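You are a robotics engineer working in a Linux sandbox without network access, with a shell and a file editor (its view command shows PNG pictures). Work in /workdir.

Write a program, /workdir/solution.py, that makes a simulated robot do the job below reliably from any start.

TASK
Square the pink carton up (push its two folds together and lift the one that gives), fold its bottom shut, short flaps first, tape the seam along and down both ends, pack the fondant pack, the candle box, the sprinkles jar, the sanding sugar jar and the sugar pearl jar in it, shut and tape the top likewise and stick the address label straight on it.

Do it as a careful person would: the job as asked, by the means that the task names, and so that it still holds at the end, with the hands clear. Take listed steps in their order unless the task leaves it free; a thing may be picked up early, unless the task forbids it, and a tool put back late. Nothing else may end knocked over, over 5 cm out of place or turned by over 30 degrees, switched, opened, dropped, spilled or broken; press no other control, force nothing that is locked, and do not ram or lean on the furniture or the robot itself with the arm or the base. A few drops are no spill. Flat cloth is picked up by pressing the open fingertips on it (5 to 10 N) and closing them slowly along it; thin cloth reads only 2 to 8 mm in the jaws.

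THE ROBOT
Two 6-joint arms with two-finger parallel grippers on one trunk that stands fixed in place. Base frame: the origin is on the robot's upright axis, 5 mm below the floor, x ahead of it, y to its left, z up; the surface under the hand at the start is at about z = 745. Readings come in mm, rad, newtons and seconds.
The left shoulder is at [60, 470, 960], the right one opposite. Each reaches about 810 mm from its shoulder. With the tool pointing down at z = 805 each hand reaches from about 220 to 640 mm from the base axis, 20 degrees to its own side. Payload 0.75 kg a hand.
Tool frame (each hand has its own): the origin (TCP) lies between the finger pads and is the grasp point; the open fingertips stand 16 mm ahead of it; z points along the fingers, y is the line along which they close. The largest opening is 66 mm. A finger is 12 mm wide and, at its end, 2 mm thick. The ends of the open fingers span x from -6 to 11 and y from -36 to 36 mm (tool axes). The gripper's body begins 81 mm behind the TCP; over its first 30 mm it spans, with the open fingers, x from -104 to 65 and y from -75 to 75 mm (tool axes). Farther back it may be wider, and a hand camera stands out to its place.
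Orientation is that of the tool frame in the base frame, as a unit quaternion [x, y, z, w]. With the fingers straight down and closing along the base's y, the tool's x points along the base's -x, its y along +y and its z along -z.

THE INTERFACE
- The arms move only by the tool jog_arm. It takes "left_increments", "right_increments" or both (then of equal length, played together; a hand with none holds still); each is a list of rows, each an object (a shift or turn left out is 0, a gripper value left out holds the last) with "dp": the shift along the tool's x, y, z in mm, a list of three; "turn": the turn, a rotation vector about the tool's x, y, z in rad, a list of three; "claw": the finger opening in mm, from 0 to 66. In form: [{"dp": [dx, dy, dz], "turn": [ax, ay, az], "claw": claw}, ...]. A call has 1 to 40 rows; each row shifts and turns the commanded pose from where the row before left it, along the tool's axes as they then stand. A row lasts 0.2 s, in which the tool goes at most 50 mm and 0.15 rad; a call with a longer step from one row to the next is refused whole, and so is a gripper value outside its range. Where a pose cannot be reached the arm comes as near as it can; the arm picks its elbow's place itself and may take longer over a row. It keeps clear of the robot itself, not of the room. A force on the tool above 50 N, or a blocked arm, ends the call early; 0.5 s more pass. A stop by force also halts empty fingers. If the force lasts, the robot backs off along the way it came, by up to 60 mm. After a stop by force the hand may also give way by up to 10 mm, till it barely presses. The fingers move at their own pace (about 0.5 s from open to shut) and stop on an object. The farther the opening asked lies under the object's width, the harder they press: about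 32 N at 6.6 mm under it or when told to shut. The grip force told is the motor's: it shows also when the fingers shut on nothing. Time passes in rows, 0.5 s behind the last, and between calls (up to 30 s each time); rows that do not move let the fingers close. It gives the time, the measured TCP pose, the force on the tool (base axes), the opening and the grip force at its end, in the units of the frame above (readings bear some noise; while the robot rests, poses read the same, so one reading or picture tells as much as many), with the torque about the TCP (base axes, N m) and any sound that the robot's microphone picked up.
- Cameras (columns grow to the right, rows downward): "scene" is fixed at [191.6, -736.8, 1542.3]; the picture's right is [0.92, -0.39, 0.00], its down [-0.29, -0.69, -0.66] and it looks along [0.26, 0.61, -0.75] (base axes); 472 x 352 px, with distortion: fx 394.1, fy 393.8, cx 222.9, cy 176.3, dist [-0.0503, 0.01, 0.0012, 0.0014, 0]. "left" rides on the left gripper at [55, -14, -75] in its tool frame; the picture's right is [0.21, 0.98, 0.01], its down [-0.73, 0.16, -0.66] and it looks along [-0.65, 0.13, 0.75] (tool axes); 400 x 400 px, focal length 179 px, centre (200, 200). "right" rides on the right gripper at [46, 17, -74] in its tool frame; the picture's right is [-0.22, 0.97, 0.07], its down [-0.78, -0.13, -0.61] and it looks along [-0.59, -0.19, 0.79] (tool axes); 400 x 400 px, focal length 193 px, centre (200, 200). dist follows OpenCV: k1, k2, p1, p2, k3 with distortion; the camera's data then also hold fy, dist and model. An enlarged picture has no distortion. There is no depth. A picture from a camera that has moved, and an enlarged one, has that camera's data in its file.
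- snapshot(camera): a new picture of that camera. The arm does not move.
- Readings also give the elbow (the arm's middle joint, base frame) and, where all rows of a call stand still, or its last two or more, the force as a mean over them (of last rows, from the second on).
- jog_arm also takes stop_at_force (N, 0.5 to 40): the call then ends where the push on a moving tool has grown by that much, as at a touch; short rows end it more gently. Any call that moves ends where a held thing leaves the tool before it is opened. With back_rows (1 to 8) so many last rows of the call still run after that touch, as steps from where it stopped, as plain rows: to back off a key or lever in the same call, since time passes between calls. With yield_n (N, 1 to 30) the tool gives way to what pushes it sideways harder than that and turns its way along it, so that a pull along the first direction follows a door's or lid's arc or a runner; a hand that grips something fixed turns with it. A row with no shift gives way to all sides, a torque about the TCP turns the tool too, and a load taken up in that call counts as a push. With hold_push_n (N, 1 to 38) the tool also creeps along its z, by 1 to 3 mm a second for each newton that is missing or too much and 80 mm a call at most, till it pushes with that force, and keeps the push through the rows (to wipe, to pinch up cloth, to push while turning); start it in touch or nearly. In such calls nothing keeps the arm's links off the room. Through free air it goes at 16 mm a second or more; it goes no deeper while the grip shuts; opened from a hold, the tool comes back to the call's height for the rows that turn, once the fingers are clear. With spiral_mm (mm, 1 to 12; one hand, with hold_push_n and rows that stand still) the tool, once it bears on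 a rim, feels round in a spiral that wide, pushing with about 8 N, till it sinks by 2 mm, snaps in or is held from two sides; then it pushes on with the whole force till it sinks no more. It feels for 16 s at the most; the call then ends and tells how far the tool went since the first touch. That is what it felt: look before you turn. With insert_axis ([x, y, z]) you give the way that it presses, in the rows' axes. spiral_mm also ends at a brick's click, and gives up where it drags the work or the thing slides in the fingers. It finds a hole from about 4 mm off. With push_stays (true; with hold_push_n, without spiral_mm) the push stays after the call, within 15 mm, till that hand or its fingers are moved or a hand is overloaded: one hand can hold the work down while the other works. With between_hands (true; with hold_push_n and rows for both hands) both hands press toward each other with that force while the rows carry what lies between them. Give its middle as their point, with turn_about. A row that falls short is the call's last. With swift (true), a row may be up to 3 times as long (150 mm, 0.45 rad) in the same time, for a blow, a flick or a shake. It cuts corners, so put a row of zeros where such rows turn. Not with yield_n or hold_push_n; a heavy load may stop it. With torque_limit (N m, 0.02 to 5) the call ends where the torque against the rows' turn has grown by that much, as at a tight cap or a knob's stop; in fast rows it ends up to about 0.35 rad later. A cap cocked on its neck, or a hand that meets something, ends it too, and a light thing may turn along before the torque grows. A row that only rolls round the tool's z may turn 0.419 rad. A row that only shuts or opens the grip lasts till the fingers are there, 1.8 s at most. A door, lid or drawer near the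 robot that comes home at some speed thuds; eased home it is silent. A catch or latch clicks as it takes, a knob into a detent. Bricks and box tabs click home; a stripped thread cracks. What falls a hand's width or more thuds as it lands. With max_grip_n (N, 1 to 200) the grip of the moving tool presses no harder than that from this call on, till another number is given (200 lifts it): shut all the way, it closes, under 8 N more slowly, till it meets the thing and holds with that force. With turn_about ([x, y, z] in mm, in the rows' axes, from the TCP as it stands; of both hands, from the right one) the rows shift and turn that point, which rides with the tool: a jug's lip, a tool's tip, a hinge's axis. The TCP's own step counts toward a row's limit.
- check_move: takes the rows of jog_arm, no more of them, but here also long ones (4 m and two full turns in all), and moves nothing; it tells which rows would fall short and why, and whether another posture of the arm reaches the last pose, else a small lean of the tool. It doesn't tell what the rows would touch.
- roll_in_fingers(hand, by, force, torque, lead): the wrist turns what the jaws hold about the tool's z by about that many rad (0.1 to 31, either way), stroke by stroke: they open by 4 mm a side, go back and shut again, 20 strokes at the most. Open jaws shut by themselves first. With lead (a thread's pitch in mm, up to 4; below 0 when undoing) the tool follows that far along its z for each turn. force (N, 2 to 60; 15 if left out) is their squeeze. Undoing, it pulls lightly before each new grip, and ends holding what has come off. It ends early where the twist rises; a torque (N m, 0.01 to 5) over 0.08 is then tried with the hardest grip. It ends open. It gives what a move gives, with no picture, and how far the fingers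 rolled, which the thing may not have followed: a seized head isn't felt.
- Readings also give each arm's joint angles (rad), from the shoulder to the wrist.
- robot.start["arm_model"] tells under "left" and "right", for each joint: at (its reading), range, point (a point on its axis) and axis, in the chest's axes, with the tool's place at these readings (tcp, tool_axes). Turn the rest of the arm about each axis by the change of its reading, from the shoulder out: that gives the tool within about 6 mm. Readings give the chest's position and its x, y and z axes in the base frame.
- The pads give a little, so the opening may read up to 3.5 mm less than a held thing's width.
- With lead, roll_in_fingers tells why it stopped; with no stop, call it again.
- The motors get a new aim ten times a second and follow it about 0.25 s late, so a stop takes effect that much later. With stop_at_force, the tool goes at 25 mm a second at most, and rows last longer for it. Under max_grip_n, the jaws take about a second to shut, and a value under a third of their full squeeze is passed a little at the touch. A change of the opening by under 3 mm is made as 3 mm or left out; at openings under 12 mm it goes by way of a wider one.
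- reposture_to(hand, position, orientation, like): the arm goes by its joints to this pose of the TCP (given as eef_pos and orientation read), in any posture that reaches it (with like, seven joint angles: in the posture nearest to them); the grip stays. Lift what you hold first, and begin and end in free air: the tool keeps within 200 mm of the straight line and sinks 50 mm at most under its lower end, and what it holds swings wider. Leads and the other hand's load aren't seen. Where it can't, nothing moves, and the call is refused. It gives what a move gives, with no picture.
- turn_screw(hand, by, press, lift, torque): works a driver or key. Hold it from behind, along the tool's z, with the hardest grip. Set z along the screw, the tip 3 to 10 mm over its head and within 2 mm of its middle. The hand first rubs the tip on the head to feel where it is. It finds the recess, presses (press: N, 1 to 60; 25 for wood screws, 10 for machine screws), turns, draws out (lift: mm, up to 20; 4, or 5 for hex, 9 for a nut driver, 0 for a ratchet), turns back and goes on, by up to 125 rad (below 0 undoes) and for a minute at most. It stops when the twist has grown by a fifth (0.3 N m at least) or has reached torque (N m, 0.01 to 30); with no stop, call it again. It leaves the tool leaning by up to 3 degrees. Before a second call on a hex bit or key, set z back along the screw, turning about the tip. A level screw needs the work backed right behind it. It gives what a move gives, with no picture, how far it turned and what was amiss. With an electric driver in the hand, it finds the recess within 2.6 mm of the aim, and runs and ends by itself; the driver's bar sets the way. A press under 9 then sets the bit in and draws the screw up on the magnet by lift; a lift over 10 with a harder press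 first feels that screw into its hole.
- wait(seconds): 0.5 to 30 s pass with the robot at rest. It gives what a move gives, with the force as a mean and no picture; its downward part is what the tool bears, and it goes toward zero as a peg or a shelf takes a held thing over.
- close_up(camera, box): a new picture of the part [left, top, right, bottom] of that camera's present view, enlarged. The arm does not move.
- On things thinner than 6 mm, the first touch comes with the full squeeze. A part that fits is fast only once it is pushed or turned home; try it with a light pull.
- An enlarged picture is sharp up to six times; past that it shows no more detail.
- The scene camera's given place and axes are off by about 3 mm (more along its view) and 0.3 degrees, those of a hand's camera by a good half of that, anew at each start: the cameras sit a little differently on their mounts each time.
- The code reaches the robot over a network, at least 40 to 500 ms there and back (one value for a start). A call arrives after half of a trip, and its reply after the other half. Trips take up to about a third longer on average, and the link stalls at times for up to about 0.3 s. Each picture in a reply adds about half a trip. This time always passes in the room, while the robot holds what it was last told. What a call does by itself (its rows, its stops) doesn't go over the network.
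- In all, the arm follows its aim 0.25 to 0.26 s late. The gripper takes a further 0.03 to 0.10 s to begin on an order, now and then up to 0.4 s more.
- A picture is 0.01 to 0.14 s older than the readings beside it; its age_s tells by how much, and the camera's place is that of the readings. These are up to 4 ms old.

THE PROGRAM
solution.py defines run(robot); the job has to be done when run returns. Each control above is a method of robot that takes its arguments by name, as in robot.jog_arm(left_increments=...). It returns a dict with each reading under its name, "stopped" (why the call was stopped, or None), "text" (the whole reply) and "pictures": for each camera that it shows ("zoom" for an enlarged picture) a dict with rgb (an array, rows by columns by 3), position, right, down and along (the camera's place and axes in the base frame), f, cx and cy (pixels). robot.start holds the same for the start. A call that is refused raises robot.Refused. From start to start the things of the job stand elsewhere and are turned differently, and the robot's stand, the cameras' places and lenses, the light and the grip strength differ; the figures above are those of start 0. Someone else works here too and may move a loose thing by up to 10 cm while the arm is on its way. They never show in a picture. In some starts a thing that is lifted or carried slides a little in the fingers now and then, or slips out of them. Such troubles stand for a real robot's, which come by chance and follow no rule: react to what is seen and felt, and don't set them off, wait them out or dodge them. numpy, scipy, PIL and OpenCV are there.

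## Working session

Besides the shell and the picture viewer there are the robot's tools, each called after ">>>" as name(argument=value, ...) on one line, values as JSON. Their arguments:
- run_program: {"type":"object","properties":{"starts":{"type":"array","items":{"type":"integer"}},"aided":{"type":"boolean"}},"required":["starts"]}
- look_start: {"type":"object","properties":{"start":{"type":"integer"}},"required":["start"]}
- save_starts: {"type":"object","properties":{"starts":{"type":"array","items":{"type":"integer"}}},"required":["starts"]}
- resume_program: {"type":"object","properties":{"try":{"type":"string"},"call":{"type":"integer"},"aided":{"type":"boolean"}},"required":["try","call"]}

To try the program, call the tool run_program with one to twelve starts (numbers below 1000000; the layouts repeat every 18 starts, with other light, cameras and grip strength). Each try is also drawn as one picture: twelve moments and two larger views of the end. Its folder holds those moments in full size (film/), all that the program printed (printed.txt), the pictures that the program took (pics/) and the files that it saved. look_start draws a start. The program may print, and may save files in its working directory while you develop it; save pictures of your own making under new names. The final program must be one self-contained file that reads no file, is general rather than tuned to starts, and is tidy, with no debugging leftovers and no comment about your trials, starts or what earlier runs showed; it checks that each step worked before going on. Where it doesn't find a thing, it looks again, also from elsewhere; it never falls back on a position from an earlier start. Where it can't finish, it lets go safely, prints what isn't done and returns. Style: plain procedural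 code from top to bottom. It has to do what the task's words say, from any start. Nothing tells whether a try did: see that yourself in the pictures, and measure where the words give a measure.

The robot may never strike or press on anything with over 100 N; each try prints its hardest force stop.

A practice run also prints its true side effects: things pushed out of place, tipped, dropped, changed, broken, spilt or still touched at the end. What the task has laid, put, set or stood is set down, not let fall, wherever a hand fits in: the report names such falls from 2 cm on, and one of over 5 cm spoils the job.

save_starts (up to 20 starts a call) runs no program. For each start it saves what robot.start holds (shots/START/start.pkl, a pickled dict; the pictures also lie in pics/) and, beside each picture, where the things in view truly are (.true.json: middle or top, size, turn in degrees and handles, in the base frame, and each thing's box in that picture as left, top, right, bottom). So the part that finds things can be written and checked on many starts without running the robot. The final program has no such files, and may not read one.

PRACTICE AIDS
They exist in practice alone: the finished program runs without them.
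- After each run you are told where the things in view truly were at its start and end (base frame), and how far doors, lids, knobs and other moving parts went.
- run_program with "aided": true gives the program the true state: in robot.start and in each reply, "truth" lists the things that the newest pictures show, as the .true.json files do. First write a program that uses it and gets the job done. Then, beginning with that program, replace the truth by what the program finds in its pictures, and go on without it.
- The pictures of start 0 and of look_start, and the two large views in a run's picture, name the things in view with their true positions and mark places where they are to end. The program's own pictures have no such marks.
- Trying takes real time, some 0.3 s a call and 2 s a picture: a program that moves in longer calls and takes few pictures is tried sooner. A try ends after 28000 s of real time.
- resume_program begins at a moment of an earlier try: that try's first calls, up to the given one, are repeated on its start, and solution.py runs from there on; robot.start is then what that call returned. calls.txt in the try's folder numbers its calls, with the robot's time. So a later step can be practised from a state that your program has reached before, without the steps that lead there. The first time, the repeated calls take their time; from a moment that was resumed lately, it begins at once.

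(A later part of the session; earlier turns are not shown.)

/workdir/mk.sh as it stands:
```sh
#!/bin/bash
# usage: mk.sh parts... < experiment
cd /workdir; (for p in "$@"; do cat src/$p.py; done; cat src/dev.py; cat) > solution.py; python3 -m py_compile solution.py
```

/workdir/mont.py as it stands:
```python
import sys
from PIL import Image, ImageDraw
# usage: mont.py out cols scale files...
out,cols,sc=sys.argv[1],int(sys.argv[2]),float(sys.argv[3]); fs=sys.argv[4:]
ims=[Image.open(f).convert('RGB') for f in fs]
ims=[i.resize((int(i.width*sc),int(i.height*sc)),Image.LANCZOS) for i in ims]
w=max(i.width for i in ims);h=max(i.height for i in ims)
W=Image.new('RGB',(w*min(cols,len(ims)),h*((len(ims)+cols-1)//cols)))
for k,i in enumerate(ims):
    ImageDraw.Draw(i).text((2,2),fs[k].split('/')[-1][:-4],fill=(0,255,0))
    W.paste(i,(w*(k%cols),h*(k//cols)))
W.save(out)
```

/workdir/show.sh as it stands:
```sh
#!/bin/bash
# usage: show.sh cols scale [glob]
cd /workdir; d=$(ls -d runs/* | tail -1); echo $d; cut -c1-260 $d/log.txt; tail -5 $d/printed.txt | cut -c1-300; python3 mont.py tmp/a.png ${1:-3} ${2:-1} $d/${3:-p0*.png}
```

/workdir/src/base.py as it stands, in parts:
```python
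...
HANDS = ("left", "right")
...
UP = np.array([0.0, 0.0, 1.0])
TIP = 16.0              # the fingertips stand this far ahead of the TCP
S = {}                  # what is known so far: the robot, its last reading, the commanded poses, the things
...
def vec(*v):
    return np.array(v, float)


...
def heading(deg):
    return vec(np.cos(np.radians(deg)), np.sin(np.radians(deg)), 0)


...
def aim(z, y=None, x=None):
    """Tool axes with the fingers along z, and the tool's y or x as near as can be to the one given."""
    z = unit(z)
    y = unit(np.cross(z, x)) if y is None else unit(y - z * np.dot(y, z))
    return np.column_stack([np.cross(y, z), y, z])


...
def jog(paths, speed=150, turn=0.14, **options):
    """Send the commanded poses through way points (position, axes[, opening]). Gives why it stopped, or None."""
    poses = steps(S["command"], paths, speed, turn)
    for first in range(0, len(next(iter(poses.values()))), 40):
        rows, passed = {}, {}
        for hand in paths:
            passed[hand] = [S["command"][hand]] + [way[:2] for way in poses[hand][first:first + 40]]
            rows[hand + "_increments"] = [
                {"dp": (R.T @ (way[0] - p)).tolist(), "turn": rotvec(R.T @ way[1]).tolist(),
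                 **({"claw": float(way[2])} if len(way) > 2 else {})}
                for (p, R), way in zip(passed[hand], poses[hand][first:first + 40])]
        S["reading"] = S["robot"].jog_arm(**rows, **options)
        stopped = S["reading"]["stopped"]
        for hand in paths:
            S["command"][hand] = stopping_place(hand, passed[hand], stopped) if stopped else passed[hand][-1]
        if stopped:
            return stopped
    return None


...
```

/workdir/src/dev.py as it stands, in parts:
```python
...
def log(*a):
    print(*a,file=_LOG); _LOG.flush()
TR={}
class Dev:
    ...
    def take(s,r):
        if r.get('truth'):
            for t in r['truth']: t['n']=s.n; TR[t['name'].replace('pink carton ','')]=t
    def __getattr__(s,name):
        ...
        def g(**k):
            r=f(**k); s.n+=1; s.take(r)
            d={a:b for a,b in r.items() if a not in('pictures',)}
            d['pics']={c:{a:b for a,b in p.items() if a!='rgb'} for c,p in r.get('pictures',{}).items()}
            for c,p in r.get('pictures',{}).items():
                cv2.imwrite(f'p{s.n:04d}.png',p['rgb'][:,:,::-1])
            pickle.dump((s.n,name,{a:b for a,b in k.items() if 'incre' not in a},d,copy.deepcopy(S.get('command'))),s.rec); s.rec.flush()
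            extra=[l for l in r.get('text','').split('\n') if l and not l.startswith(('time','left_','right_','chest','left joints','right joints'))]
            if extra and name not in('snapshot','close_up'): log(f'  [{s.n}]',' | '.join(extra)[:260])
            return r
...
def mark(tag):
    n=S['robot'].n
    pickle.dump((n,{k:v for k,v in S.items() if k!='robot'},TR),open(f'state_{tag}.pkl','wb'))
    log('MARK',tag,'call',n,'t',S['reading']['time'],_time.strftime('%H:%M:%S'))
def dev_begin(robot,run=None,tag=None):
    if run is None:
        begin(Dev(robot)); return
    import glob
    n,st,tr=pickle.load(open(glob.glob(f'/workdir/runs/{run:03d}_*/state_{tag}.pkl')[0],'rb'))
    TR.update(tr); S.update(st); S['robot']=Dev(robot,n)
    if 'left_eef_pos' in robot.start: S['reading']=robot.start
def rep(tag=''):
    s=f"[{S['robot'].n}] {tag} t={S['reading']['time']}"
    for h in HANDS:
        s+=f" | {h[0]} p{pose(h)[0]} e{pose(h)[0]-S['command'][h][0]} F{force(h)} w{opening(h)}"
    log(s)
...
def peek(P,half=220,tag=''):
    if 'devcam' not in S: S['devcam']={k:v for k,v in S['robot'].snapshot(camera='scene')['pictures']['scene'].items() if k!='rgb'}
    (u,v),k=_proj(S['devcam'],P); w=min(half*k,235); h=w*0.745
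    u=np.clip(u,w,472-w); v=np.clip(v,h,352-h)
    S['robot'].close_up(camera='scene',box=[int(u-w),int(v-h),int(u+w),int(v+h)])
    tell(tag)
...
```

```bash
cd /workdir; ./show.sh 3 1
```

```text
runs/004_start8
[ 528.1 -277.2  743. ] -98.0
  [1] left hand out of reach, approached as far as the arm can: row 21 (row 21: the arm is stretched; short by 4.0 mm and 0.0 rad)
[1]  t=5.1 | l p[509.8  65.3 886. ] e[-36.7 211.4  97.2] F[-3.8  5.   1.8] w0.0 | r p[ 442.9 -485.7  926.1] e[-44.1  83.6 140.6] F[-7.   3.2  0.2] w0.0
[3]  TRUE bbf=0 fbf=0 lbf=0 rbf=-0 btf=0 bw=178 carton:[ 528 -277  745] y-98 t0 inside:[ 484 -271  821] y-98 tNone pe gun:[ 494 -673  772] y-40 t0
  [4] stopped in row 2 (left hand): the force on the tool changed by as much as was asked; the commanded pose now lies on the row's line, as far along as the tool got
[4] left t=7.8 | l p[504.5  60.5 856.6] e[-42.  206.6  67.8] F[ 6.6 -7.1  0.2] w0.0 | r p[ 444.5 -486.3  926.1] e[-42.5  83.  140.6] F[ 5.9 -1.7  1.7] w0.0
[5] left t=8.8 | l p[505.2  64.9 847.6] e[-41.3 211.   57.8] F[ 17.8 -16.4  -2.1] w0.0 | r p[ 444.5 -486.2  926.1] e[-42.5  83.1 140.6] F[ 5.7 -2.   1. ] w0.0
[6] right t=11.2 | l p[505.2  64.9 847.4] e[-41.3 211.   57.6] F[ 18.  -14.1  -2.1] w0.0 | r p[ 440.4 -487.3  889.9] e[-46.6  82.  144.4] F[1.4 0.3 3.7] w0.0
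[7] right t=12.3 | l p[505.2  64.9 847.4] e[-41.3 211.   57.6] F[ 19.2 -14.8  -1.4] w0.0 | r p[ 440.2 -487.7  889.7] e[-46.8  81.6 143.2] F[4.  0.5 2. ] w0.0
MARK down call 7 t 12.3 11:05:08
  [8] left hand out of reach, approached as far as the arm can: row 3 (row 3: joint 2 at its end (1 is at the shoulder); short by 6.0 mm and 0.0 rad)
[8]  t=13.7 | l p[507.5  57.1 861.1] e[-37.  217.1  71.3] F[-3.4  4.   1.9] w0.0 | r p[ 444.1 -473.7  885.8] e[-45.7  75.8 139.3] F[-6.   0.2  1.5] w0.0
[9]  TRUE bbf=0 fbf=0 lbf=0 rbf=-0 btf=0 bw=178 carton:[ 528 -277  745] y-98 t0 inside:[ 484 -271  821] y-98 tNone pe gun:[ 494 -673  772] y-40 t0
[10]  t=15.4 | l p[507.5  57.1 861.2] e[-37.  217.1  71.4] F[-4.   4.4  1.4] w0.0 | r p[ 450.  -459.9  882.3] e[-41.9  74.8 135.8] F[-8.4  0.5  1.2] w0.0
[11]  TRUE bbf=0 fbf=0 lbf=0 rbf=-0 btf=0 bw=178 carton:[ 528 -277  745] y-98 t0 inside:[ 484 -271  821] y-98 tNone pe gun:[ 494 -673  772] y-40 t0
[12]  t=17.1 | l p[507.5  57.1 861.2] e[-37.  217.1  71.4] F[-4.2  4.5  2.7] w0.0 | r p[ 456.5 -447.5  880.4] e[-37.5  72.3 133.9] F[-8.5  1.1  0.6] w0.0
[13]  TRUE bbf=0 fbf=0 lbf=0 rbf=-0 btf=0 bw=178 lw=2 carton:[ 528 -277  745] y-98 t0 inside:[ 484 -271  821] y-98 tNone
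[14]  t=19.0 | l p[507.5  57.1 861.2] e[-37.  217.1  71.4] F[-4.6  3.9  2.2] w0.0 | r p[ 466.1 -428.8  878.6] e[-30.7  71.2 132.1] F[-9.6 -0.1  1. ] w0.0
[15]  TRUE bbf=0 fbf=0 lbf=0 rbf=-0 btf=0 bw=178 lw=2 carton:[ 528 -277  745] y-98 t0 inside:[ 484 -271  821] y-98 tNone
MARK wedged call 15 t 19.0 11:05:13
```

View /workdir/tmp/a.png

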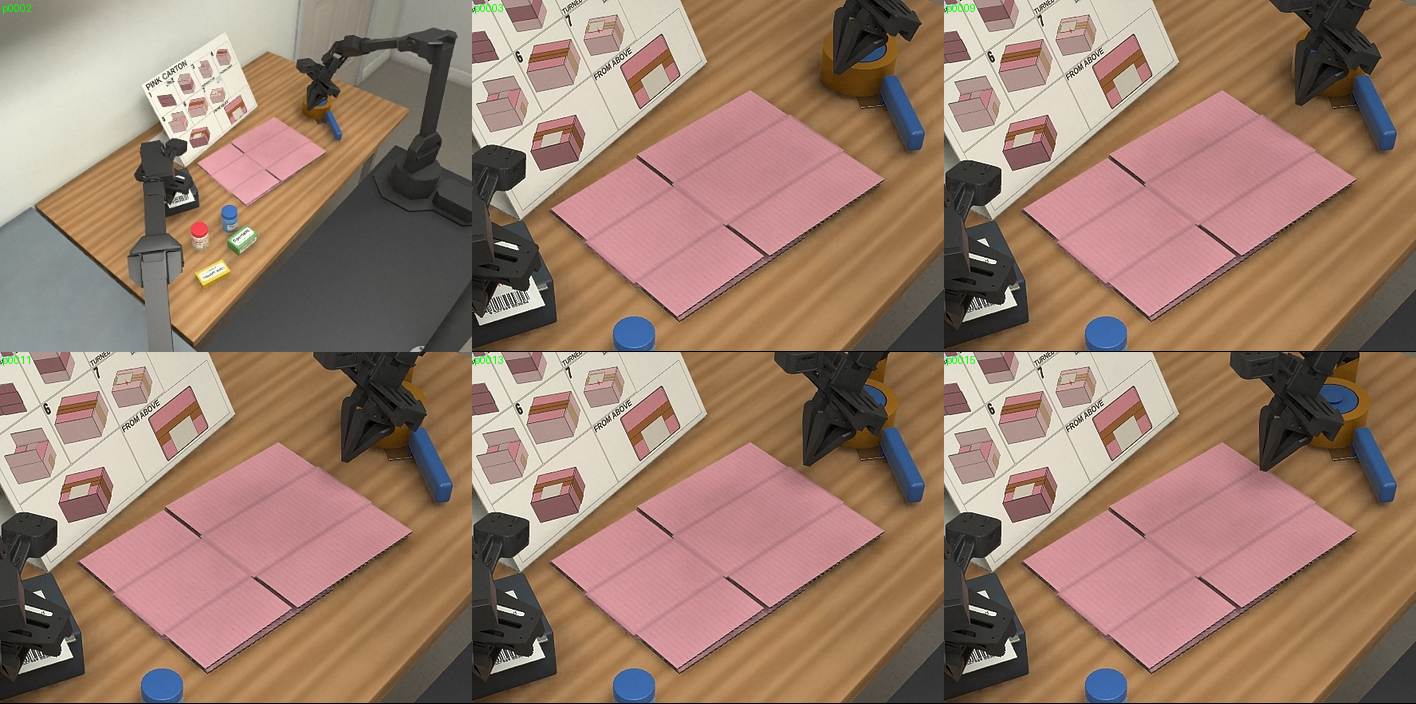

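```bash
cd /workdir; cat > tools.py <<'E'
import pickle,json,glob
exec(open('/workdir/src/base.py').read())
np.set_printoptions(precision=1,suppress=True,linewidth=200)
def truth(st):
    d={}
    for c in ['scene','left','right']:
        for t in json.load(open(f'/workdir/shots/{st}/pics/000_{c}.true.json'))['things']: d[t['name'].replace('pink carton ','')]=t
    return d
def start(st): return pickle.load(open(f'/workdir/shots/{st}/start.pkl','rb'))
def proj(c,P):
    d=np.asarray(P,float)-c['position']; z=np.maximum(d@c['along'],1e-3); x=d@c['right']/z; y=d@c['down']/z
    if 'dist' in c:
        k1,k2,p1,p2,k3=c['dist']; r=x*x+y*y; g=1+k1*r+k2*r*r+k3*r**3
        x,y=x*g+2*p1*x*y+p2*(r+2*x*x),y*g+p1*(r+2*y*y)+2*p2*x*y
    return np.stack([c['cx']+c['f']*x,c['cy']+c.get('fy',c['f'])*y],-1)
def recs(run):
    out={}
    with open(glob.glob(f'/workdir/runs/{run:03d}_*/rec.pkl')[0],'rb') as f:
        while True:
            try: r=pickle.load(f); out[r[0]]=r
            except EOFError: return out
def pic(run,n,R=None):
    R=R or recs(run); c=dict(next(iter(R[n][3]['pics'].values())))
    c['rgb']=cv2.imread(glob.glob(f'/workdir/runs/{run:03d}_*/p{n:04d}.png')[0])[:,:,::-1].copy(); return c
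E
python3 - <<'E'
from tools import *
ims=[]
for st in range(18):
    s=start(st); t=truth(st); T=t['inside']['top'][2]-78; c=s['pictures']['scene']
    X,Y=np.meshgrid(np.arange(900,100,-4.),np.arange(500,-900,-4.),indexing='ij')
    uv=proj(c,np.stack([X,Y,X*0+T],-1)).astype(np.float32)
    im=cv2.remap(c['rgb'],uv[...,0],uv[...,1],cv2.INTER_LINEAR)
    im[::25,::3]=(0,255,0); im[::3,::25]=(0,255,0); im[:,125]=(255,255,0)
    cv2.putText(im,str(st),(3,15),0,0.5,(255,255,255)); ims.append(im)
    i=t['inside']; C=vec(*i['top'])+44.5*heading(i['yaw']+90)
    print(st,T,C[:2].round(),i['yaw'],' '.join(f"{k[:3]}{int(t[k]['centre'][0])},{int(t[k]['centre'][1])}" for k in ['fondant pack','candle box','sprinkles jar','sanding sugar jar','sugar pearl jar','label feeder'] if k in t),t.get('address label',{}).get('yaw'))
cv2.imwrite('tmp/a.png',np.vstack([np.hstack((ims+[ims[0]*0]*2)[i*4:i*4+4]) for i in range(5)])[:,:,::-1])
E
```

```text
0 745.0 [ 488. -175.] -100.0 fon335,125 can331,8 spr350,213 san493,210 sug492,-29 lab603,88 -91.0
1 734.0 [ 431. -184.] -88.0 fon353,140 can511,8 spr305,-38 san304,281 sug390,57 lab478,181 -67.0
2 740.0 [ 353. -135.] -96.0 fon385,251 can335,92 spr454,344 san473,228 sug448,120 lab598,152 -107.0
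3 736.0 [ 387. -174.] -60.0 fon299,43 can336,198 spr394,181 san403,18 sug532,-29 lab562,119 -71.0
4 744.0 [ 414. -183.] -79.0 fon299,8 can408,293 spr382,165 san376,80 sug280,188 lab551,83 -105.0
5 742.0 [ 523. -261.] -129.0 fon351,80 can327,-70 spr473,-67 san361,177 sug435,39 -101.0
6 739.0 [431. -75.] -91.0 fon306,216 can445,245 spr333,128 san458,92 sug368,320 lab608,210 -80.0
7 742.0 [ 411. -174.] -92.0 fon413,122 can309,223 spr503,12 san394,273 sug382,28 -92.0
8 743.0 [ 528. -277.] -98.0 fon339,-40 can327,94 spr426,39 san406,-61 sug475,134 -116.0
9 739.0 [424. -62.] -88.0 fon375,172 can498,151 spr570,39 san391,341 sug522,279 -99.0
10 741.0 [ 331. -202.] -78.0 fon323,197 can306,61 spr407,-33 san307,-49 sug388,42 lab469,150 -95.0
11 735.0 [ 394. -224.] -74.0 fon418,166 can319,-23 spr515,-62 san628,-68 sug419,-7 lab574,78 -110.0
12 743.0 [ 408. -213.] 12.0 fon287,55 can417,138 spr345,232 san465,9 sug488,251 lab599,35 -93.0
13 735.0 [ 522. -225.] -85.0 fon323,158 can331,-73 spr430,-16 san472,183 sug385,69 lab566,52 -82.0
14 731.0 [473. -90.] -79.0 fon280,221 can330,49 spr558,77 san363,173 sug389,277 -84.0
15 733.0 [ 485. -225.] -107.0 fon389,227 can366,110 spr599,181 san572,-87 sug514,-95 lab621,50 -94.0
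16 748.0 [ 411. -195.] -95.0 fon431,40 can553,25 spr324,0 san340,153 sug424,273 lab574,160 -95.0
17 734.0 [ 375. -166.] -69.0 fon277,55 can285,232 spr388,297 san401,43 sug505,5 lab570,161 -98.0
```

View /workdir/tmp/a.png

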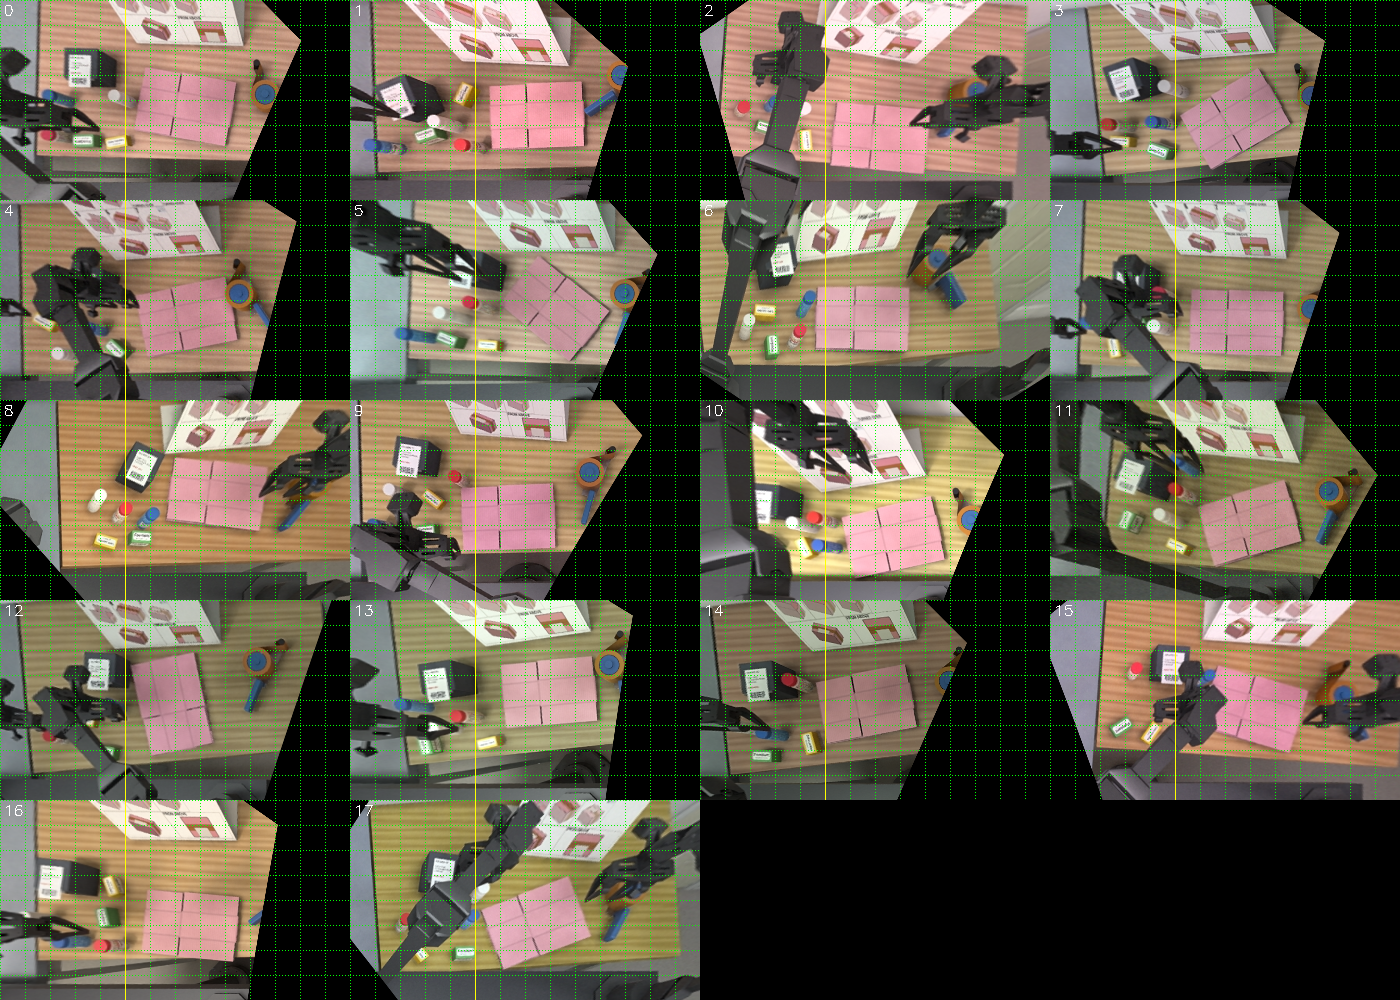

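```bash
cd /workdir; ./mk.sh base <<'E'
def run(robot):
    dev_begin(robot)
    t=TR['inside']; a=heading(t['yaw']); b=np.cross(UP,a); T=t['top'][2]-78
    C=vec(*t['top'][:2],T)+44.5*b; S.update(C=C,a=a,b=b,T=T); log(C,t['yaw'])
    RL=aim(-UP+0.1*a+0.2*b,y=b); RR=aim(-UP-0.8*a,y=-b)
    def tip(p,R): return p-TIP*R[:,2]
    jog({'left':[(tip(C-122*a-15*b+130*UP,RL),RL,0),(tip(C-122*a-15*b+30*UP,RL),RL,0)],'right':[(tip(C+280*a+130*UP,RR),RR,0),(tip(C+280*a+30*UP,RR),RR,40)]})
    rep(); peek(C+60*a+50*UP,300)
    for h in HANDS:
        p,R=S['command'][h]
        jog({h:[(p-40*UP,R)]},stop_at_force=8); rep(h)
        p,R=S['command'][h]
        jog({h:[(p+1*UP,R)]}); rep(h)
    mark('down')
    pl=S['command']['left'][0]; pr=S['command']['right'][0]
    jog({'left':[(pl+8*a,RL)],'right':[(pr-20*a,RR)]},speed=40); rep(); peek(C+60*a+50*UP,300)
    for d in (35,50,70):
        jog({'right':[(pr-d*a,RR)]},speed=40); rep(); peek(C+60*a+50*UP,300)
    mark('wedged')
E
```

```text
(no output)
```

>>> run_program(starts=[6], aided=true)

```text
start 6: the program ran to its end; ended at 18 s after 15 calls; force stops 0; side effects: order carton is still touched; order carton back is still touched; order carton left is still touched; order sugar is still touched; picture: runs/005_start6/film.png
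truly, at the start (base frame, mm): pink carton middle [432.0, -75.0, 740.0], turned -91.0 degrees; fondant pack middle [306.0, 216.0, 754.0], turned 5.0 degrees; pink carton inside top [387.0, -74.0, 817.0], turned -91.0 degrees; candle box middle [445.0, 245.0, 751.0], turned 86.0 degrees; sprinkles jar middle [333.0, 128.0, 772.0], turned -109.0 degrees; sanding sugar jar middle [458.0, 92.0, 772.0], turned 113.0 degrees; sugar pearl jar middle [368.0, 320.0, 772.0], turned 46.0 degrees; address label middle [582.0, 206.0, 813.0], turned -80.0 degrees; pink carton left bottom flap middle [348.0, -38.0, 747.0], turned to 0.0 degrees (shut 90.0, open 0.0); pink carton front bottom flap middle [343.0, -73.0, 740.0], turned to 0.0 degrees (shut 90.0, open 0.0); pink carton back bottom flap middle [339.0, -223.0, 749.0], turned to 0.0 degrees (shut 90.0, open 0.0); pink carton left wall middle [433.0, -40.0, 747.0], turned to 2.0 degrees (shut 90.0, open 0.0); pink carton back wall middle [428.0, -225.0, 749.0], turned to 178.0 degrees (shut 90.0, open 0.0); pink carton left top flap middle [518.0, -42.0, 747.0], turned to 0.0 degrees (shut 90.0, open 0.0); pink carton front top flap middle [521.0, -78.0, 740.0], turned to 0.0 degrees (shut 90.0, open 0.0); label feeder middle [608.0, 210.0, 776.0], turned -80.0 degrees
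truly, at the end (base frame, mm): pink carton middle [451.0, -44.0, 740.0], turned -92.0 degrees; fondant pack middle [306.0, 216.0, 754.0], turned 5.0 degrees; pink carton inside top [406.0, -42.0, 817.0], turned -92.0 degrees; candle box middle [445.0, 245.0, 751.0], turned 86.0 degrees; sprinkles jar middle [333.0, 128.0, 772.0], turned -109.0 degrees; sanding sugar jar middle [476.0, 104.0, 772.0], turned 100.0 degrees; sugar pearl jar middle [368.0, 320.0, 772.0], turned 46.0 degrees; address label middle [582.0, 206.0, 813.0], turned -80.0 degrees; pink carton left wall middle [452.0, -9.0, 747.0], turned to 2.0 degrees (shut 90.0, open 0.0); pink carton right wall middle [444.0, -229.0, 743.0], turned to 2.0 degrees (shut 90.0, open 0.0); pink carton left bottom flap middle [368.0, -6.0, 747.0], turned to 0.0 degrees (shut 90.0, open 0.0); pink carton right top flap middle [529.0, -232.0, 743.0], turned to -0.0 degrees (shut 90.0, open 0.0); pink carton back wall middle [445.0, -194.0, 749.0], turned to 178.0 degrees (shut 90.0, open 0.0); pink carton left top flap middle [537.0, -12.0, 747.0], turned to 0.0 degrees (shut 90.0, open 0.0); pink carton right bottom flap middle [359.0, -226.0, 743.0], turned to -0.0 degrees (shut 90.0, open 0.0); pink carton front bottom flap middle [362.0, -41.0, 740.0], turned to 0.0 degrees (shut 90.0, open 0.0)
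truly, parts that move: pink carton left bottom flap turns from 90 (shut) to 0 (open) degrees: 0 at the start, 0 to 0 on the way, 0 at the end; pink carton front bottom flap turns from 90 (shut) to 0 (open) degrees: 0 at the start, 0 to 0 on the way, 0 at the end; pink carton back bottom flap turns from 90 (shut) to 0 (open) degrees: 0 at the start, 0 to 0 on the way, 0 at the end; pink carton left wall turns from 90 (shut) to 0 (open) degrees: 2 at the start, 2 to 2 on the way, 2 at the end; pink carton back wall turns from 90 (shut) to 0 (open) degrees: 178 at the start, 178 to 178 on the way, 178 at the end; pink carton left top flap turns from 90 (shut) to 0 (open) degrees: 0 at the start, 0 to 0 on the way, 0 at the end; pink carton front top flap turns from 90 (shut) to 0 (open) degrees: 0 at the start, 0 to 0 on the way, 0 at the end; pink carton back top flap turns from 90 (shut) to 0 (open) degrees: 0 at the start, 0 to 0 on the way, 0 at the end
```

```bash
cd /workdir; ./show.sh 3 1
```

```text
runs/005_start6
[431.5 -74.8 739. ] -91.0
[1]  t=4.0 | l p[418.1  50.1 790.8] e[2.6 1.  6.2] F[ 2.2 -1.5  2.1] w0.0 | r p[ 426.9 -360.5  783.7] e[0.5 4.2 2.2] F[ 0.6 -1.5  3.1] w40.0
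[3]  TRUE bbf=0 fbf=0 lbf=0 rbf=-0 btf=0 ltf=0 bw=178 lw=2 carton:[432 -75 740] y-91 t0 inside:[387 -74 817] y-91 tNone
  [4] stopped in row 2 (left hand): the force on the tool changed by as much as was asked; the commanded pose now lies on the row's line, as far along as the tool got
[4] left t=7.2 | l p[418.   50.3 754.9] e[2.5 1.2 0. ] F[-1.2  1.4  1.8] w0.0 | r p[ 426.3 -360.7  783.1] e[-0.1  4.   1.6] F[-5.1  0.2  1.4] w40.0
[5] left t=8.1 | l p[418.   50.3 754.9] e[ 2.5  1.2 -1. ] F[-1.7  2.1  1.6] w0.0 | r p[ 426.3 -360.7  783.1] e[-0.1  4.   1.6] F[-4.5 -0.4  0.9] w40.0
  [6] stopped in row 2 (right hand): the force on the tool changed by as much as was asked; the commanded pose now lies on the row's line, as far along as the tool got
[6] right t=10.6 | l p[417.9  50.5 754.9] e[ 2.4  1.4 -1. ] F[0.1 0.5 0.3] w0.0 | r p[ 426.  -360.3  750.6] e[-0.4  4.4  0. ] F[ 0.8 -0.6  2. ] w39.3
[7] right t=11.5 | l p[417.8  50.5 754.9] e[ 2.3  1.4 -1. ] F[-0.3  0.6  2. ] w0.0 | r p[ 425.8 -360.3  750.8] e[-0.6  4.4 -0.8] F[-0.7 -0.1 -1.5] w39.9
MARK down call 7 t 11.5 11:06:20
[8]  t=12.8 | l p[419.5  46.3 757.4] e[4.1 5.2 1.5] F[-8.7 12.8  3.8] w0.0 | r p[ 426.6 -341.2  751.2] e[-0.2  3.5 -0.4] F[ 0.7  0.  -1.7] w40.0
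[9]  TRUE fbf=0 lbf=0 rbf=-0 btf=0 ftf=0 ltf=0 bw=178 lw=2 carton:[433 -64 740] y-92 t0 inside:[388 -63 817] y-92 tNone
[10]  t=14.2 | l p[420.1  47.1 757.2] e[4.7 6.  1.3] F[-7.5 12.5  4.5] w0.0 | r p[ 428.9 -340.5  751.2] e[  1.9 -10.8  -0.4] F[ 1.5 -9.6 -1.1] w39.2
[11]  TRUE fbf=0 lbf=0 rbf=-0 btf=0 ftf=0 ltf=0 bw=178 lw=2 carton:[434 -63 740] y-92 t0 inside:[390 -61 817] y-92 tNone
[12]  t=15.6 | l p[423.8  50.5 757.1] e[8.4 9.4 1.2] F[-7.1 12.9  5.1] w0.0 | r p[ 431.9 -336.6  751.2] e[  4.6 -21.9  -0.4] F[ -5.6 -17.6   7.3] w38.4
[13]  TRUE fbf=0 lbf=0 rbf=-0 btf=0 ftf=0 ltf=0 bw=178 lw=2 carton:[438 -59 740] y-92 t0 inside:[393 -58 817] y-92 tNone
[14]  t=17.2 | l p[438.1  65.4 757.1] e[22.7 24.3  1.2] F[-4.  14.5  7.2] w0.0 | r p[ 437.6 -321.1  751. ] e[  9.9 -26.4  -0.6] F[ -5.7 -16.8   4.2] w39.8
[15]  TRUE fbf=0 lbf=0 rbf=-0 btf=0 ftf=0 ltf=0 bw=178 lw=2 carton:[451 -44 740] y-92 t0 inside:[406 -42 817] y-92 tNone
MARK wedged call 15 t 17.2 11:06:35
```

View /workdir/tmp/a.png

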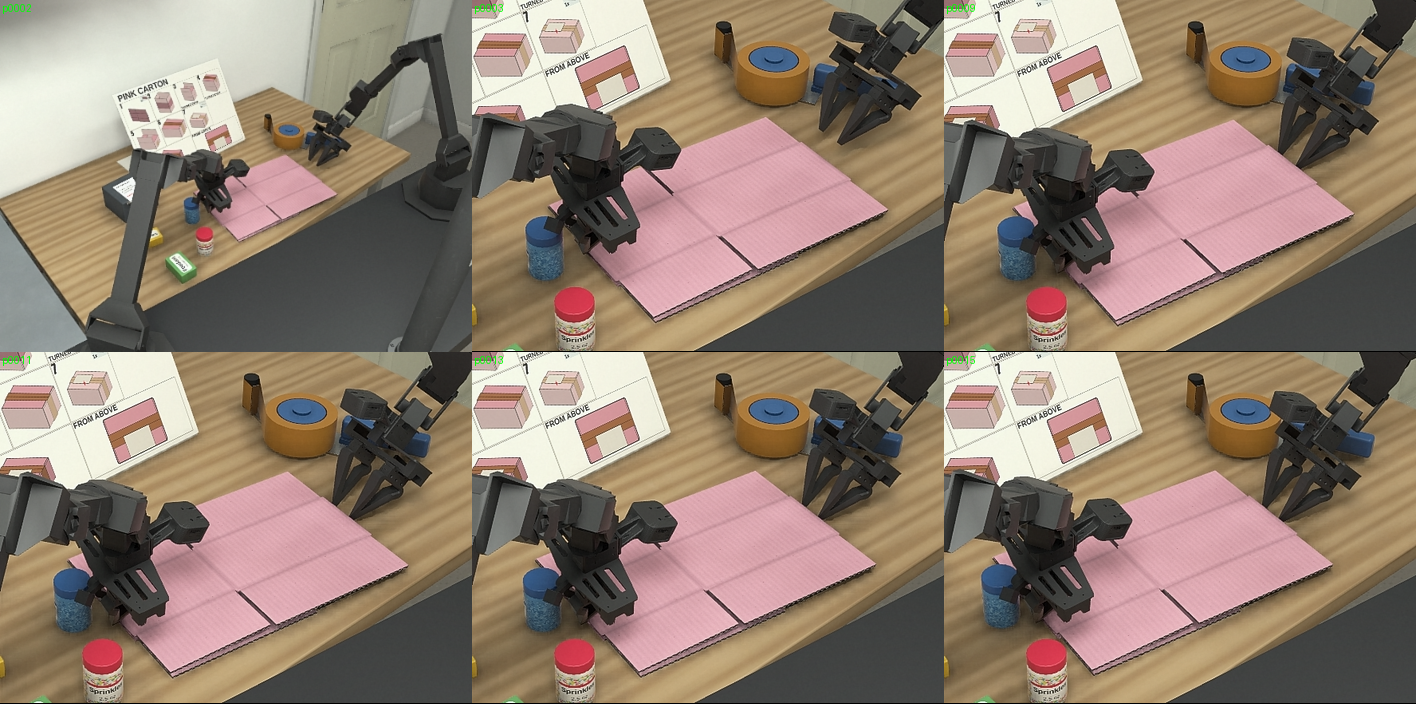

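```bash
cd /workdir; ./mk.sh base <<'E'
def run(robot):
    dev_begin(robot,5,'down')
    C,a,b,T=S['C'],S['a'],S['b'],S['T']
    pl,RL=S['command']['left']; pr,RR=S['command']['right']
    jog({'left':[(pl+12*a,RL)],'right':[(pr-26*a,RR)]},speed=40); rep()
    last=0
    for d in (15,45,90,115):
        jog({'right':[(pr-26*a+150*((np.cos(t)-1)*a+np.sin(t)*UP)-25*UP*t/1.57,RR) for t in np.radians(np.arange(last+5,d+1,5))]},speed=60); rep(d); peek(C+20*a+70*UP,300); last=d
    mark('up')
    p=S['command']['right'][0]
    jog({'right':[(p+130*a,RR)]},speed=60); rep(); peek(C+20*a+70*UP,300)
    S['robot'].wait(seconds=10); peek(C+20*a+70*UP,300)
E
```

```text
(no output)
```

>>> resume_program(try="005_start6", call=7, aided=true)

```text
start 6: the program ran to its end; ended at 39 s after 13 calls; force stops 0; side effects: order carton is still touched; order carton left is still touched; picture: runs/006_start6/film.png
truly, at the start (base frame, mm): pink carton middle [432.0, -75.0, 740.0], turned -91.0 degrees; fondant pack middle [306.0, 216.0, 754.0], turned 5.0 degrees; pink carton inside top [387.0, -74.0, 817.0], turned -91.0 degrees; candle box middle [445.0, 245.0, 751.0], turned 86.0 degrees; sprinkles jar middle [333.0, 128.0, 772.0], turned -109.0 degrees; sanding sugar jar middle [458.0, 92.0, 772.0], turned 113.0 degrees; sugar pearl jar middle [368.0, 320.0, 772.0], turned 46.0 degrees; address label middle [582.0, 206.0, 813.0], turned -80.0 degrees; pink carton left bottom flap middle [348.0, -38.0, 747.0], turned to 0.0 degrees (shut 90.0, open 0.0); pink carton front bottom flap middle [343.0, -73.0, 740.0], turned to 0.0 degrees (shut 90.0, open 0.0); pink carton back bottom flap middle [339.0, -223.0, 749.0], turned to 0.0 degrees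 (shut 90.0, open 0.0); pink carton left wall middle [433.0, -40.0, 747.0], turned to 2.0 degrees (shut 90.0, open 0.0); pink carton back wall middle [428.0, -225.0, 749.0], turned to 178.0 degrees (shut 90.0, open 0.0); pink carton left top flap middle [518.0, -42.0, 747.0], turned to 0.0 degrees (shut 90.0, open 0.0); pink carton front top flap middle [521.0, -78.0, 740.0], turned to 0.0 degrees (shut 90.0, open 0.0); label feeder middle [608.0, 210.0, 776.0], turned -80.0 degrees
truly, at the end (base frame, mm): pink carton middle [433.0, -69.0, 740.0], turned -92.0 degrees; fondant pack middle [306.0, 216.0, 754.0], turned 5.0 degrees; pink carton inside top [389.0, -68.0, 817.0], turned -92.0 degrees; candle box middle [445.0, 245.0, 751.0], turned 86.0 degrees; sprinkles jar middle [333.0, 128.0, 772.0], turned -109.0 degrees; sanding sugar jar middle [458.0, 92.0, 772.0], turned 113.0 degrees; sugar pearl jar middle [368.0, 320.0, 772.0], turned 46.0 degrees; address label middle [582.0, 206.0, 813.0], turned -80.0 degrees; pink carton left wall middle [434.0, -34.0, 747.0], turned to 2.0 degrees (shut 90.0, open 0.0); pink carton left bottom flap middle [349.0, -31.0, 747.0], turned to 0.0 degrees (shut 90.0, open 0.0); pink carton back wall middle [429.0, -219.0, 749.0], turned to 178.0 degrees (shut 90.0, open 0.0); pink carton left top flap middle [519.0, -36.0, 747.0], turned to 0.0 degrees (shut 90.0, open 0.0); pink carton front bottom flap middle [344.0, -66.0, 740.0], turned to 0.0 degrees (shut 90.0, open 0.0); pink carton back top flap middle [518.0, -221.0, 749.0], turned to 0.0 degrees (shut 90.0, open 0.0); pink carton right bottom flap middle [343.0, -251.0, 743.0], turned to -0.0 degrees (shut 90.0, open 0.0); pink carton back bottom flap middle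 [340.0, -216.0, 749.0], turned to 0.0 degrees (shut 90.0, open 0.0)
truly, parts that move: pink carton left bottom flap turns from 90 (shut) to 0 (open) degrees: 0 at the start, 0 to 0 on the way, 0 at the end; pink carton front bottom flap turns from 90 (shut) to 0 (open) degrees: 0 at the start, 0 to 0 on the way, 0 at the end; pink carton back bottom flap turns from 90 (shut) to 0 (open) degrees: 0 at the start, 0 to 0 on the way, 0 at the end; pink carton left wall turns from 90 (shut) to 0 (open) degrees: 2 at the start, 2 to 2 on the way, 2 at the end; pink carton back wall turns from 90 (shut) to 0 (open) degrees: 178 at the start, 178 to 178 on the way, 178 at the end; pink carton left top flap turns from 90 (shut) to 0 (open) degrees: 0 at the start, 0 to 0 on the way, 0 at the end; pink carton front top flap turns from 90 (shut) to 0 (open) degrees: 0 at the start, 0 to 0 on the way, 0 at the end; pink carton back top flap turns from 90 (shut) to 0 (open) degrees: 0 at the start, 0 to 0 on the way, 0 at the end
```

```bash
cd /workdir; ./show.sh 3 1
```

```text
runs/006_start6
[8]  t=13.0 | l p[420.8  44.8 757.1] e[5.5 7.7 1.2] F[-9.3 15.5  5.3] w0.0 | r p[ 427.5 -342.2  750.8] e[ 0.6 -3.5 -0.8] F[ 2.8 -6.4  0. ] w39.1
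[9] 15 t=14.3 | l p[419.5  41.8 757.2] e[4.2 4.7 1.3] F[-7.9 11.8  3.4] w0.0 | r p[ 427.7 -330.7  784.2] e[ 0.7  2.9 -2.1] F[ 7.2 -1.5 -7.1] w40.0
[10]  TRUE bbf=0 fbf=0 lbf=0 rbf=-0 btf=0 ltf=0 bw=178 lw=2 carton:[433 -69 740] y-92 t0 inside:[389 -67 817] y-92 tNone
[11] 45 t=16.9 | l p[419.5  41.7 757.2] e[4.2 4.6 1.3] F[-6.4 10.9  3.9] w0.0 | r p[ 424.8 -294.5  838. ] e[-2.9  0.3 -7.2] F[ 0.  -0.8 -6.8] w40.0
[12]  TRUE bbf=0 fbf=0 lbf=0 rbf=-0 btf=0 ltf=0 bw=178 lw=2 carton:[433 -69 740] y-92 t0 inside:[389 -67 817] y-92 tNone
[13] 90 t=21.5 | l p[419.5  41.7 757.2] e[4.2 4.6 1.3] F[-6.9 10.7  3.9] w0.0 | r p[ 429.4 -191.4  880.6] e[-0.1 -2.6  4. ] F[-7.7 -3.9  1.5] w40.0
[14]  TRUE bbf=0 fbf=0 lbf=0 btf=0 ftf=0 ltf=0 bw=178 lw=2 carton:[433 -69 740] y-92 t0 inside:[389 -67 817] y-92 tNone
[15] 115 t=24.5 | l p[419.5  41.6 757.2] e[4.2 4.5 1.3] F[-6.2 11.3  3.8] w0.0 | r p[ 432.1 -127.7  857.5] e[ 1.5 -2.3  1.9] F[-6.7 -5.   2.4] w40.0
[16]  TRUE bbf=0 fbf=0 lbf=0 btf=0 ftf=0 ltf=0 bw=178 lw=2 carton:[433 -69 740] y-92 t0 inside:[389 -68 817] y-92 tNone
MARK up call 16 t 24.5 11:08:09
[17]  t=27.7 | l p[419.4  41.5 757.2] e[4.1 4.4 1.3] F[-6.8 10.6  4.3] w0.0 | r p[ 429.  -251.3  851.7] e[ 0.7  4.1 -3.9] F[ 8.2  2.6 -4.4] w40.0
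[18]  TRUE bbf=0 fbf=0 lbf=0 rbf=-0 btf=0 ltf=0 bw=178 lw=2 carton:[433 -69 740] y-92 t0 inside:[389 -68 817] y-92 tNone
[20]  TRUE bbf=0 fbf=0 lbf=0 rbf=-0 btf=0 ltf=0 bw=178 lw=2 carton:[433 -69 740] y-92 t0 inside:[389 -68 817] y-92 tNone
```

View /workdir/tmp/a.png

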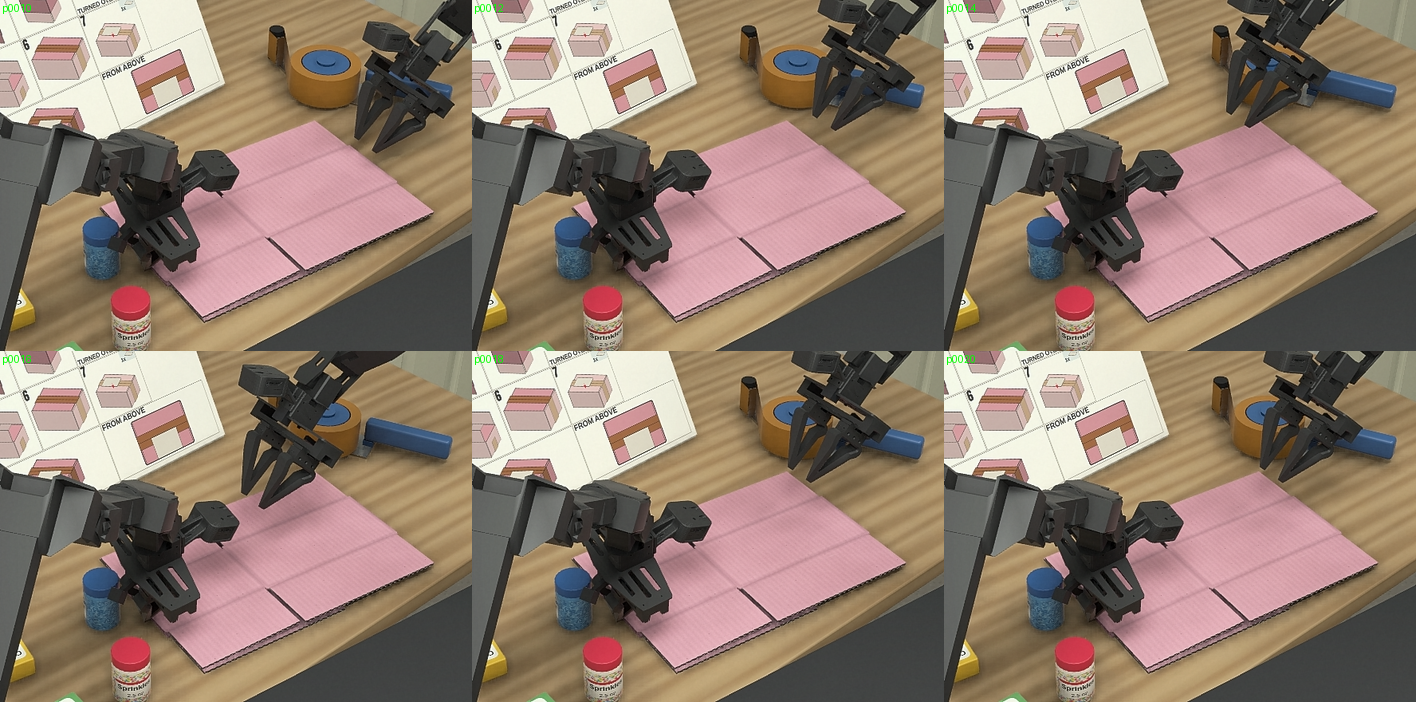

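```bash
cd /workdir; ./mk.sh base <<'E'
def run(robot):
    dev_begin(robot)
    t=TR['inside']; a=heading(t['yaw']); b=np.cross(UP,a); T=t['top'][2]-78
    C=vec(*t['top'][:2],T)+44.5*b; S.update(C=C,a=a,b=b,T=T); log(C,t['yaw'])
    # goods out of the way
    for name,to in (('sanding sugar jar',(460,350)),('sprinkles jar',(290,340))):
        g=vec(*TR[name]['centre']); R=aim(-UP,y=heading(50)); g[2]=T+50; to=vec(*to,g[2]+2)
        jog({'left':[(g+130*UP,R,66),(g+50*UP,R)]}); jog({'left':[(g,R)]},speed=80); jog({'left':[(g,R,36)]}); rep()
        jog({'left':[(g+100*UP,R),(to+100*UP,R),(to+20*UP,R)]}); jog({'left':[(to,R)]},speed=50); jog({'left':[(to,R,66)]});  jog({'left':[(to+130*UP,R)]})
    RL=aim(-UP+1.0*a+0.3*b,y=b); RR=aim(-UP-1.4*a,x=-b)
    tl=lambda p:p-RL@vec(0,0,16); tr=lambda p:p-RR@vec(0,-34,16)
    jog({'left':[(tl(C-128*a+130*UP),RL,40),(tl(C-128*a+30*UP),RL,40)],'right':[(tr(C+275*a+130*UP),RR,66),(tr(C+275*a+30*UP),RR,66)]})
    for h in HANDS:
        p,R=S['command'][h]
        jog({h:[(p-40*UP,R)]},stop_at_force=8); rep(h)
    mark('down'); peek(C+60*a+50*UP,300)
    pl=S['command']['left'][0]+UP; pr=S['command']['right'][0]
    jog({'left':[(pl+16*a,RL)],'right':[(pr-35*a,RR)]},speed=40); rep(); peek(C+260*a+20*UP,80)
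    last=0
    for d in (15,45,90,115):
        jog({'right':[(pr-35*a+135*((np.cos(t)-1)*a+np.sin(t)*UP),RR) for t in np.radians(np.arange(last+5,d+1,5))]},speed=60); rep(d); peek(C+20*a+70*UP,300); last=d
    mark('up')
    p=S['command']['right'][0]
    jog({'right':[(p+130*a,RR)]},speed=60); rep(); peek(C+20*a+70*UP,300)
    S['robot'].wait(seconds=10); peek(C+20*a+70*UP,300)
E
```

```text
(no output)
```

>>> run_program(starts=[6], aided=true)

```text
start 6: the program ran to its end; ended at 64 s after 33 calls; force stops 0; side effects: order carton right is still touched; picture: runs/007_start6/film.png
truly, at the start (base frame, mm): pink carton middle [432.0, -75.0, 740.0], turned -91.0 degrees; fondant pack middle [306.0, 216.0, 754.0], turned 5.0 degrees; pink carton inside top [387.0, -74.0, 817.0], turned -91.0 degrees; candle box middle [445.0, 245.0, 751.0], turned 86.0 degrees; sprinkles jar middle [333.0, 128.0, 772.0], turned -109.0 degrees; sanding sugar jar middle [458.0, 92.0, 772.0], turned 113.0 degrees; sugar pearl jar middle [368.0, 320.0, 772.0], turned 46.0 degrees; address label middle [582.0, 206.0, 813.0], turned -80.0 degrees; pink carton left bottom flap middle [348.0, -38.0, 747.0], turned to 0.0 degrees (shut 90.0, open 0.0); pink carton front bottom flap middle [343.0, -73.0, 740.0], turned to 0.0 degrees (shut 90.0, open 0.0); pink carton back bottom flap middle [339.0, -223.0, 749.0], turned to 0.0 degrees (shut 90.0, open 0.0); pink carton left wall middle [433.0, -40.0, 747.0], turned to 2.0 degrees (shut 90.0, open 0.0); pink carton back wall middle [428.0, -225.0, 749.0], turned to 178.0 degrees (shut 90.0, open 0.0); pink carton left top flap middle [518.0, -42.0, 747.0], turned to 0.0 degrees (shut 90.0, open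 0.0); pink carton front top flap middle [521.0, -78.0, 740.0], turned to 0.0 degrees (shut 90.0, open 0.0); label feeder middle [608.0, 210.0, 776.0], turned -80.0 degrees
truly, at the end (base frame, mm): pink carton middle [439.0, -69.0, 740.0], turned -92.0 degrees; fondant pack middle [306.0, 216.0, 754.0], turned 5.0 degrees; pink carton inside top [394.0, -68.0, 817.0], turned -92.0 degrees; candle box middle [445.0, 245.0, 751.0], turned 86.0 degrees; sprinkles jar middle [292.0, 340.0, 772.0], turned -108.0 degrees; sanding sugar jar middle [462.0, 351.0, 772.0], turned 113.0 degrees; sugar pearl jar middle [368.0, 320.0, 772.0], turned 46.0 degrees; address label middle [582.0, 206.0, 813.0], turned -80.0 degrees; pink carton left wall middle [441.0, 9.0, 810.0], turned to 62.8 degrees (shut 90.0, open 0.0); pink carton right wall middle [435.0, -215.0, 808.0], turned to 62.8 degrees (shut 90.0, open 0.0); pink carton left bottom flap middle [356.0, 11.0, 810.0], turned to 0.0 degrees (shut 90.0, open 0.0); pink carton back wall middle [437.0, -137.0, 877.0], turned to 117.2 degrees (shut 90.0, open 0.0); pink carton left top flap middle [526.0, 6.0, 810.0], turned to 0.0 degrees (shut 90.0, open 0.0); pink carton right top flap middle [519.0, -217.0, 808.0], turned to -0.0 degrees (shut 90.0, open 0.0); pink carton right bottom flap middle [350.0, -212.0, 808.0], turned to -0.0 degrees (shut 90.0, open 0.0); pink carton back top flap middle [525.0, -140.0, 877.0], turned to 0.0 degrees (shut 90.0, open 0.0)
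truly, parts that move: pink carton left bottom flap turns from 90 (shut) to 0 (open) degrees: 0 at the start, 0 to 0 on the way, 0 at the end; pink carton front bottom flap turns from 90 (shut) to 0 (open) degrees: 0 at the start, 0 to 0 on the way, 0 at the end; pink carton back bottom flap turns from 90 (shut) to 0 (open) degrees: 0 at the start, 0 to 0 on the way, 0 at the end; pink carton left wall turns from 90 (shut) to 0 (open) degrees: 2 at the start, 2 to 106.2 on the way, 62.8 at the end; pink carton back wall turns from 90 (shut) to 0 (open) degrees: 178 at the start, 73.8 to 178 on the way, 117.2 at the end; pink carton left top flap turns from 90 (shut) to 0 (open) degrees: 0 at the start, 0 to 0 on the way, 0 at the end; pink carton front top flap turns from 90 (shut) to 0 (open) degrees: 0 at the start, 0 to 0 on the way, 0 at the end; pink carton back top flap turns from 90 (shut) to 0 (open) degrees: 0 at the start, 0 to 0 on the way, 0 at the end
```

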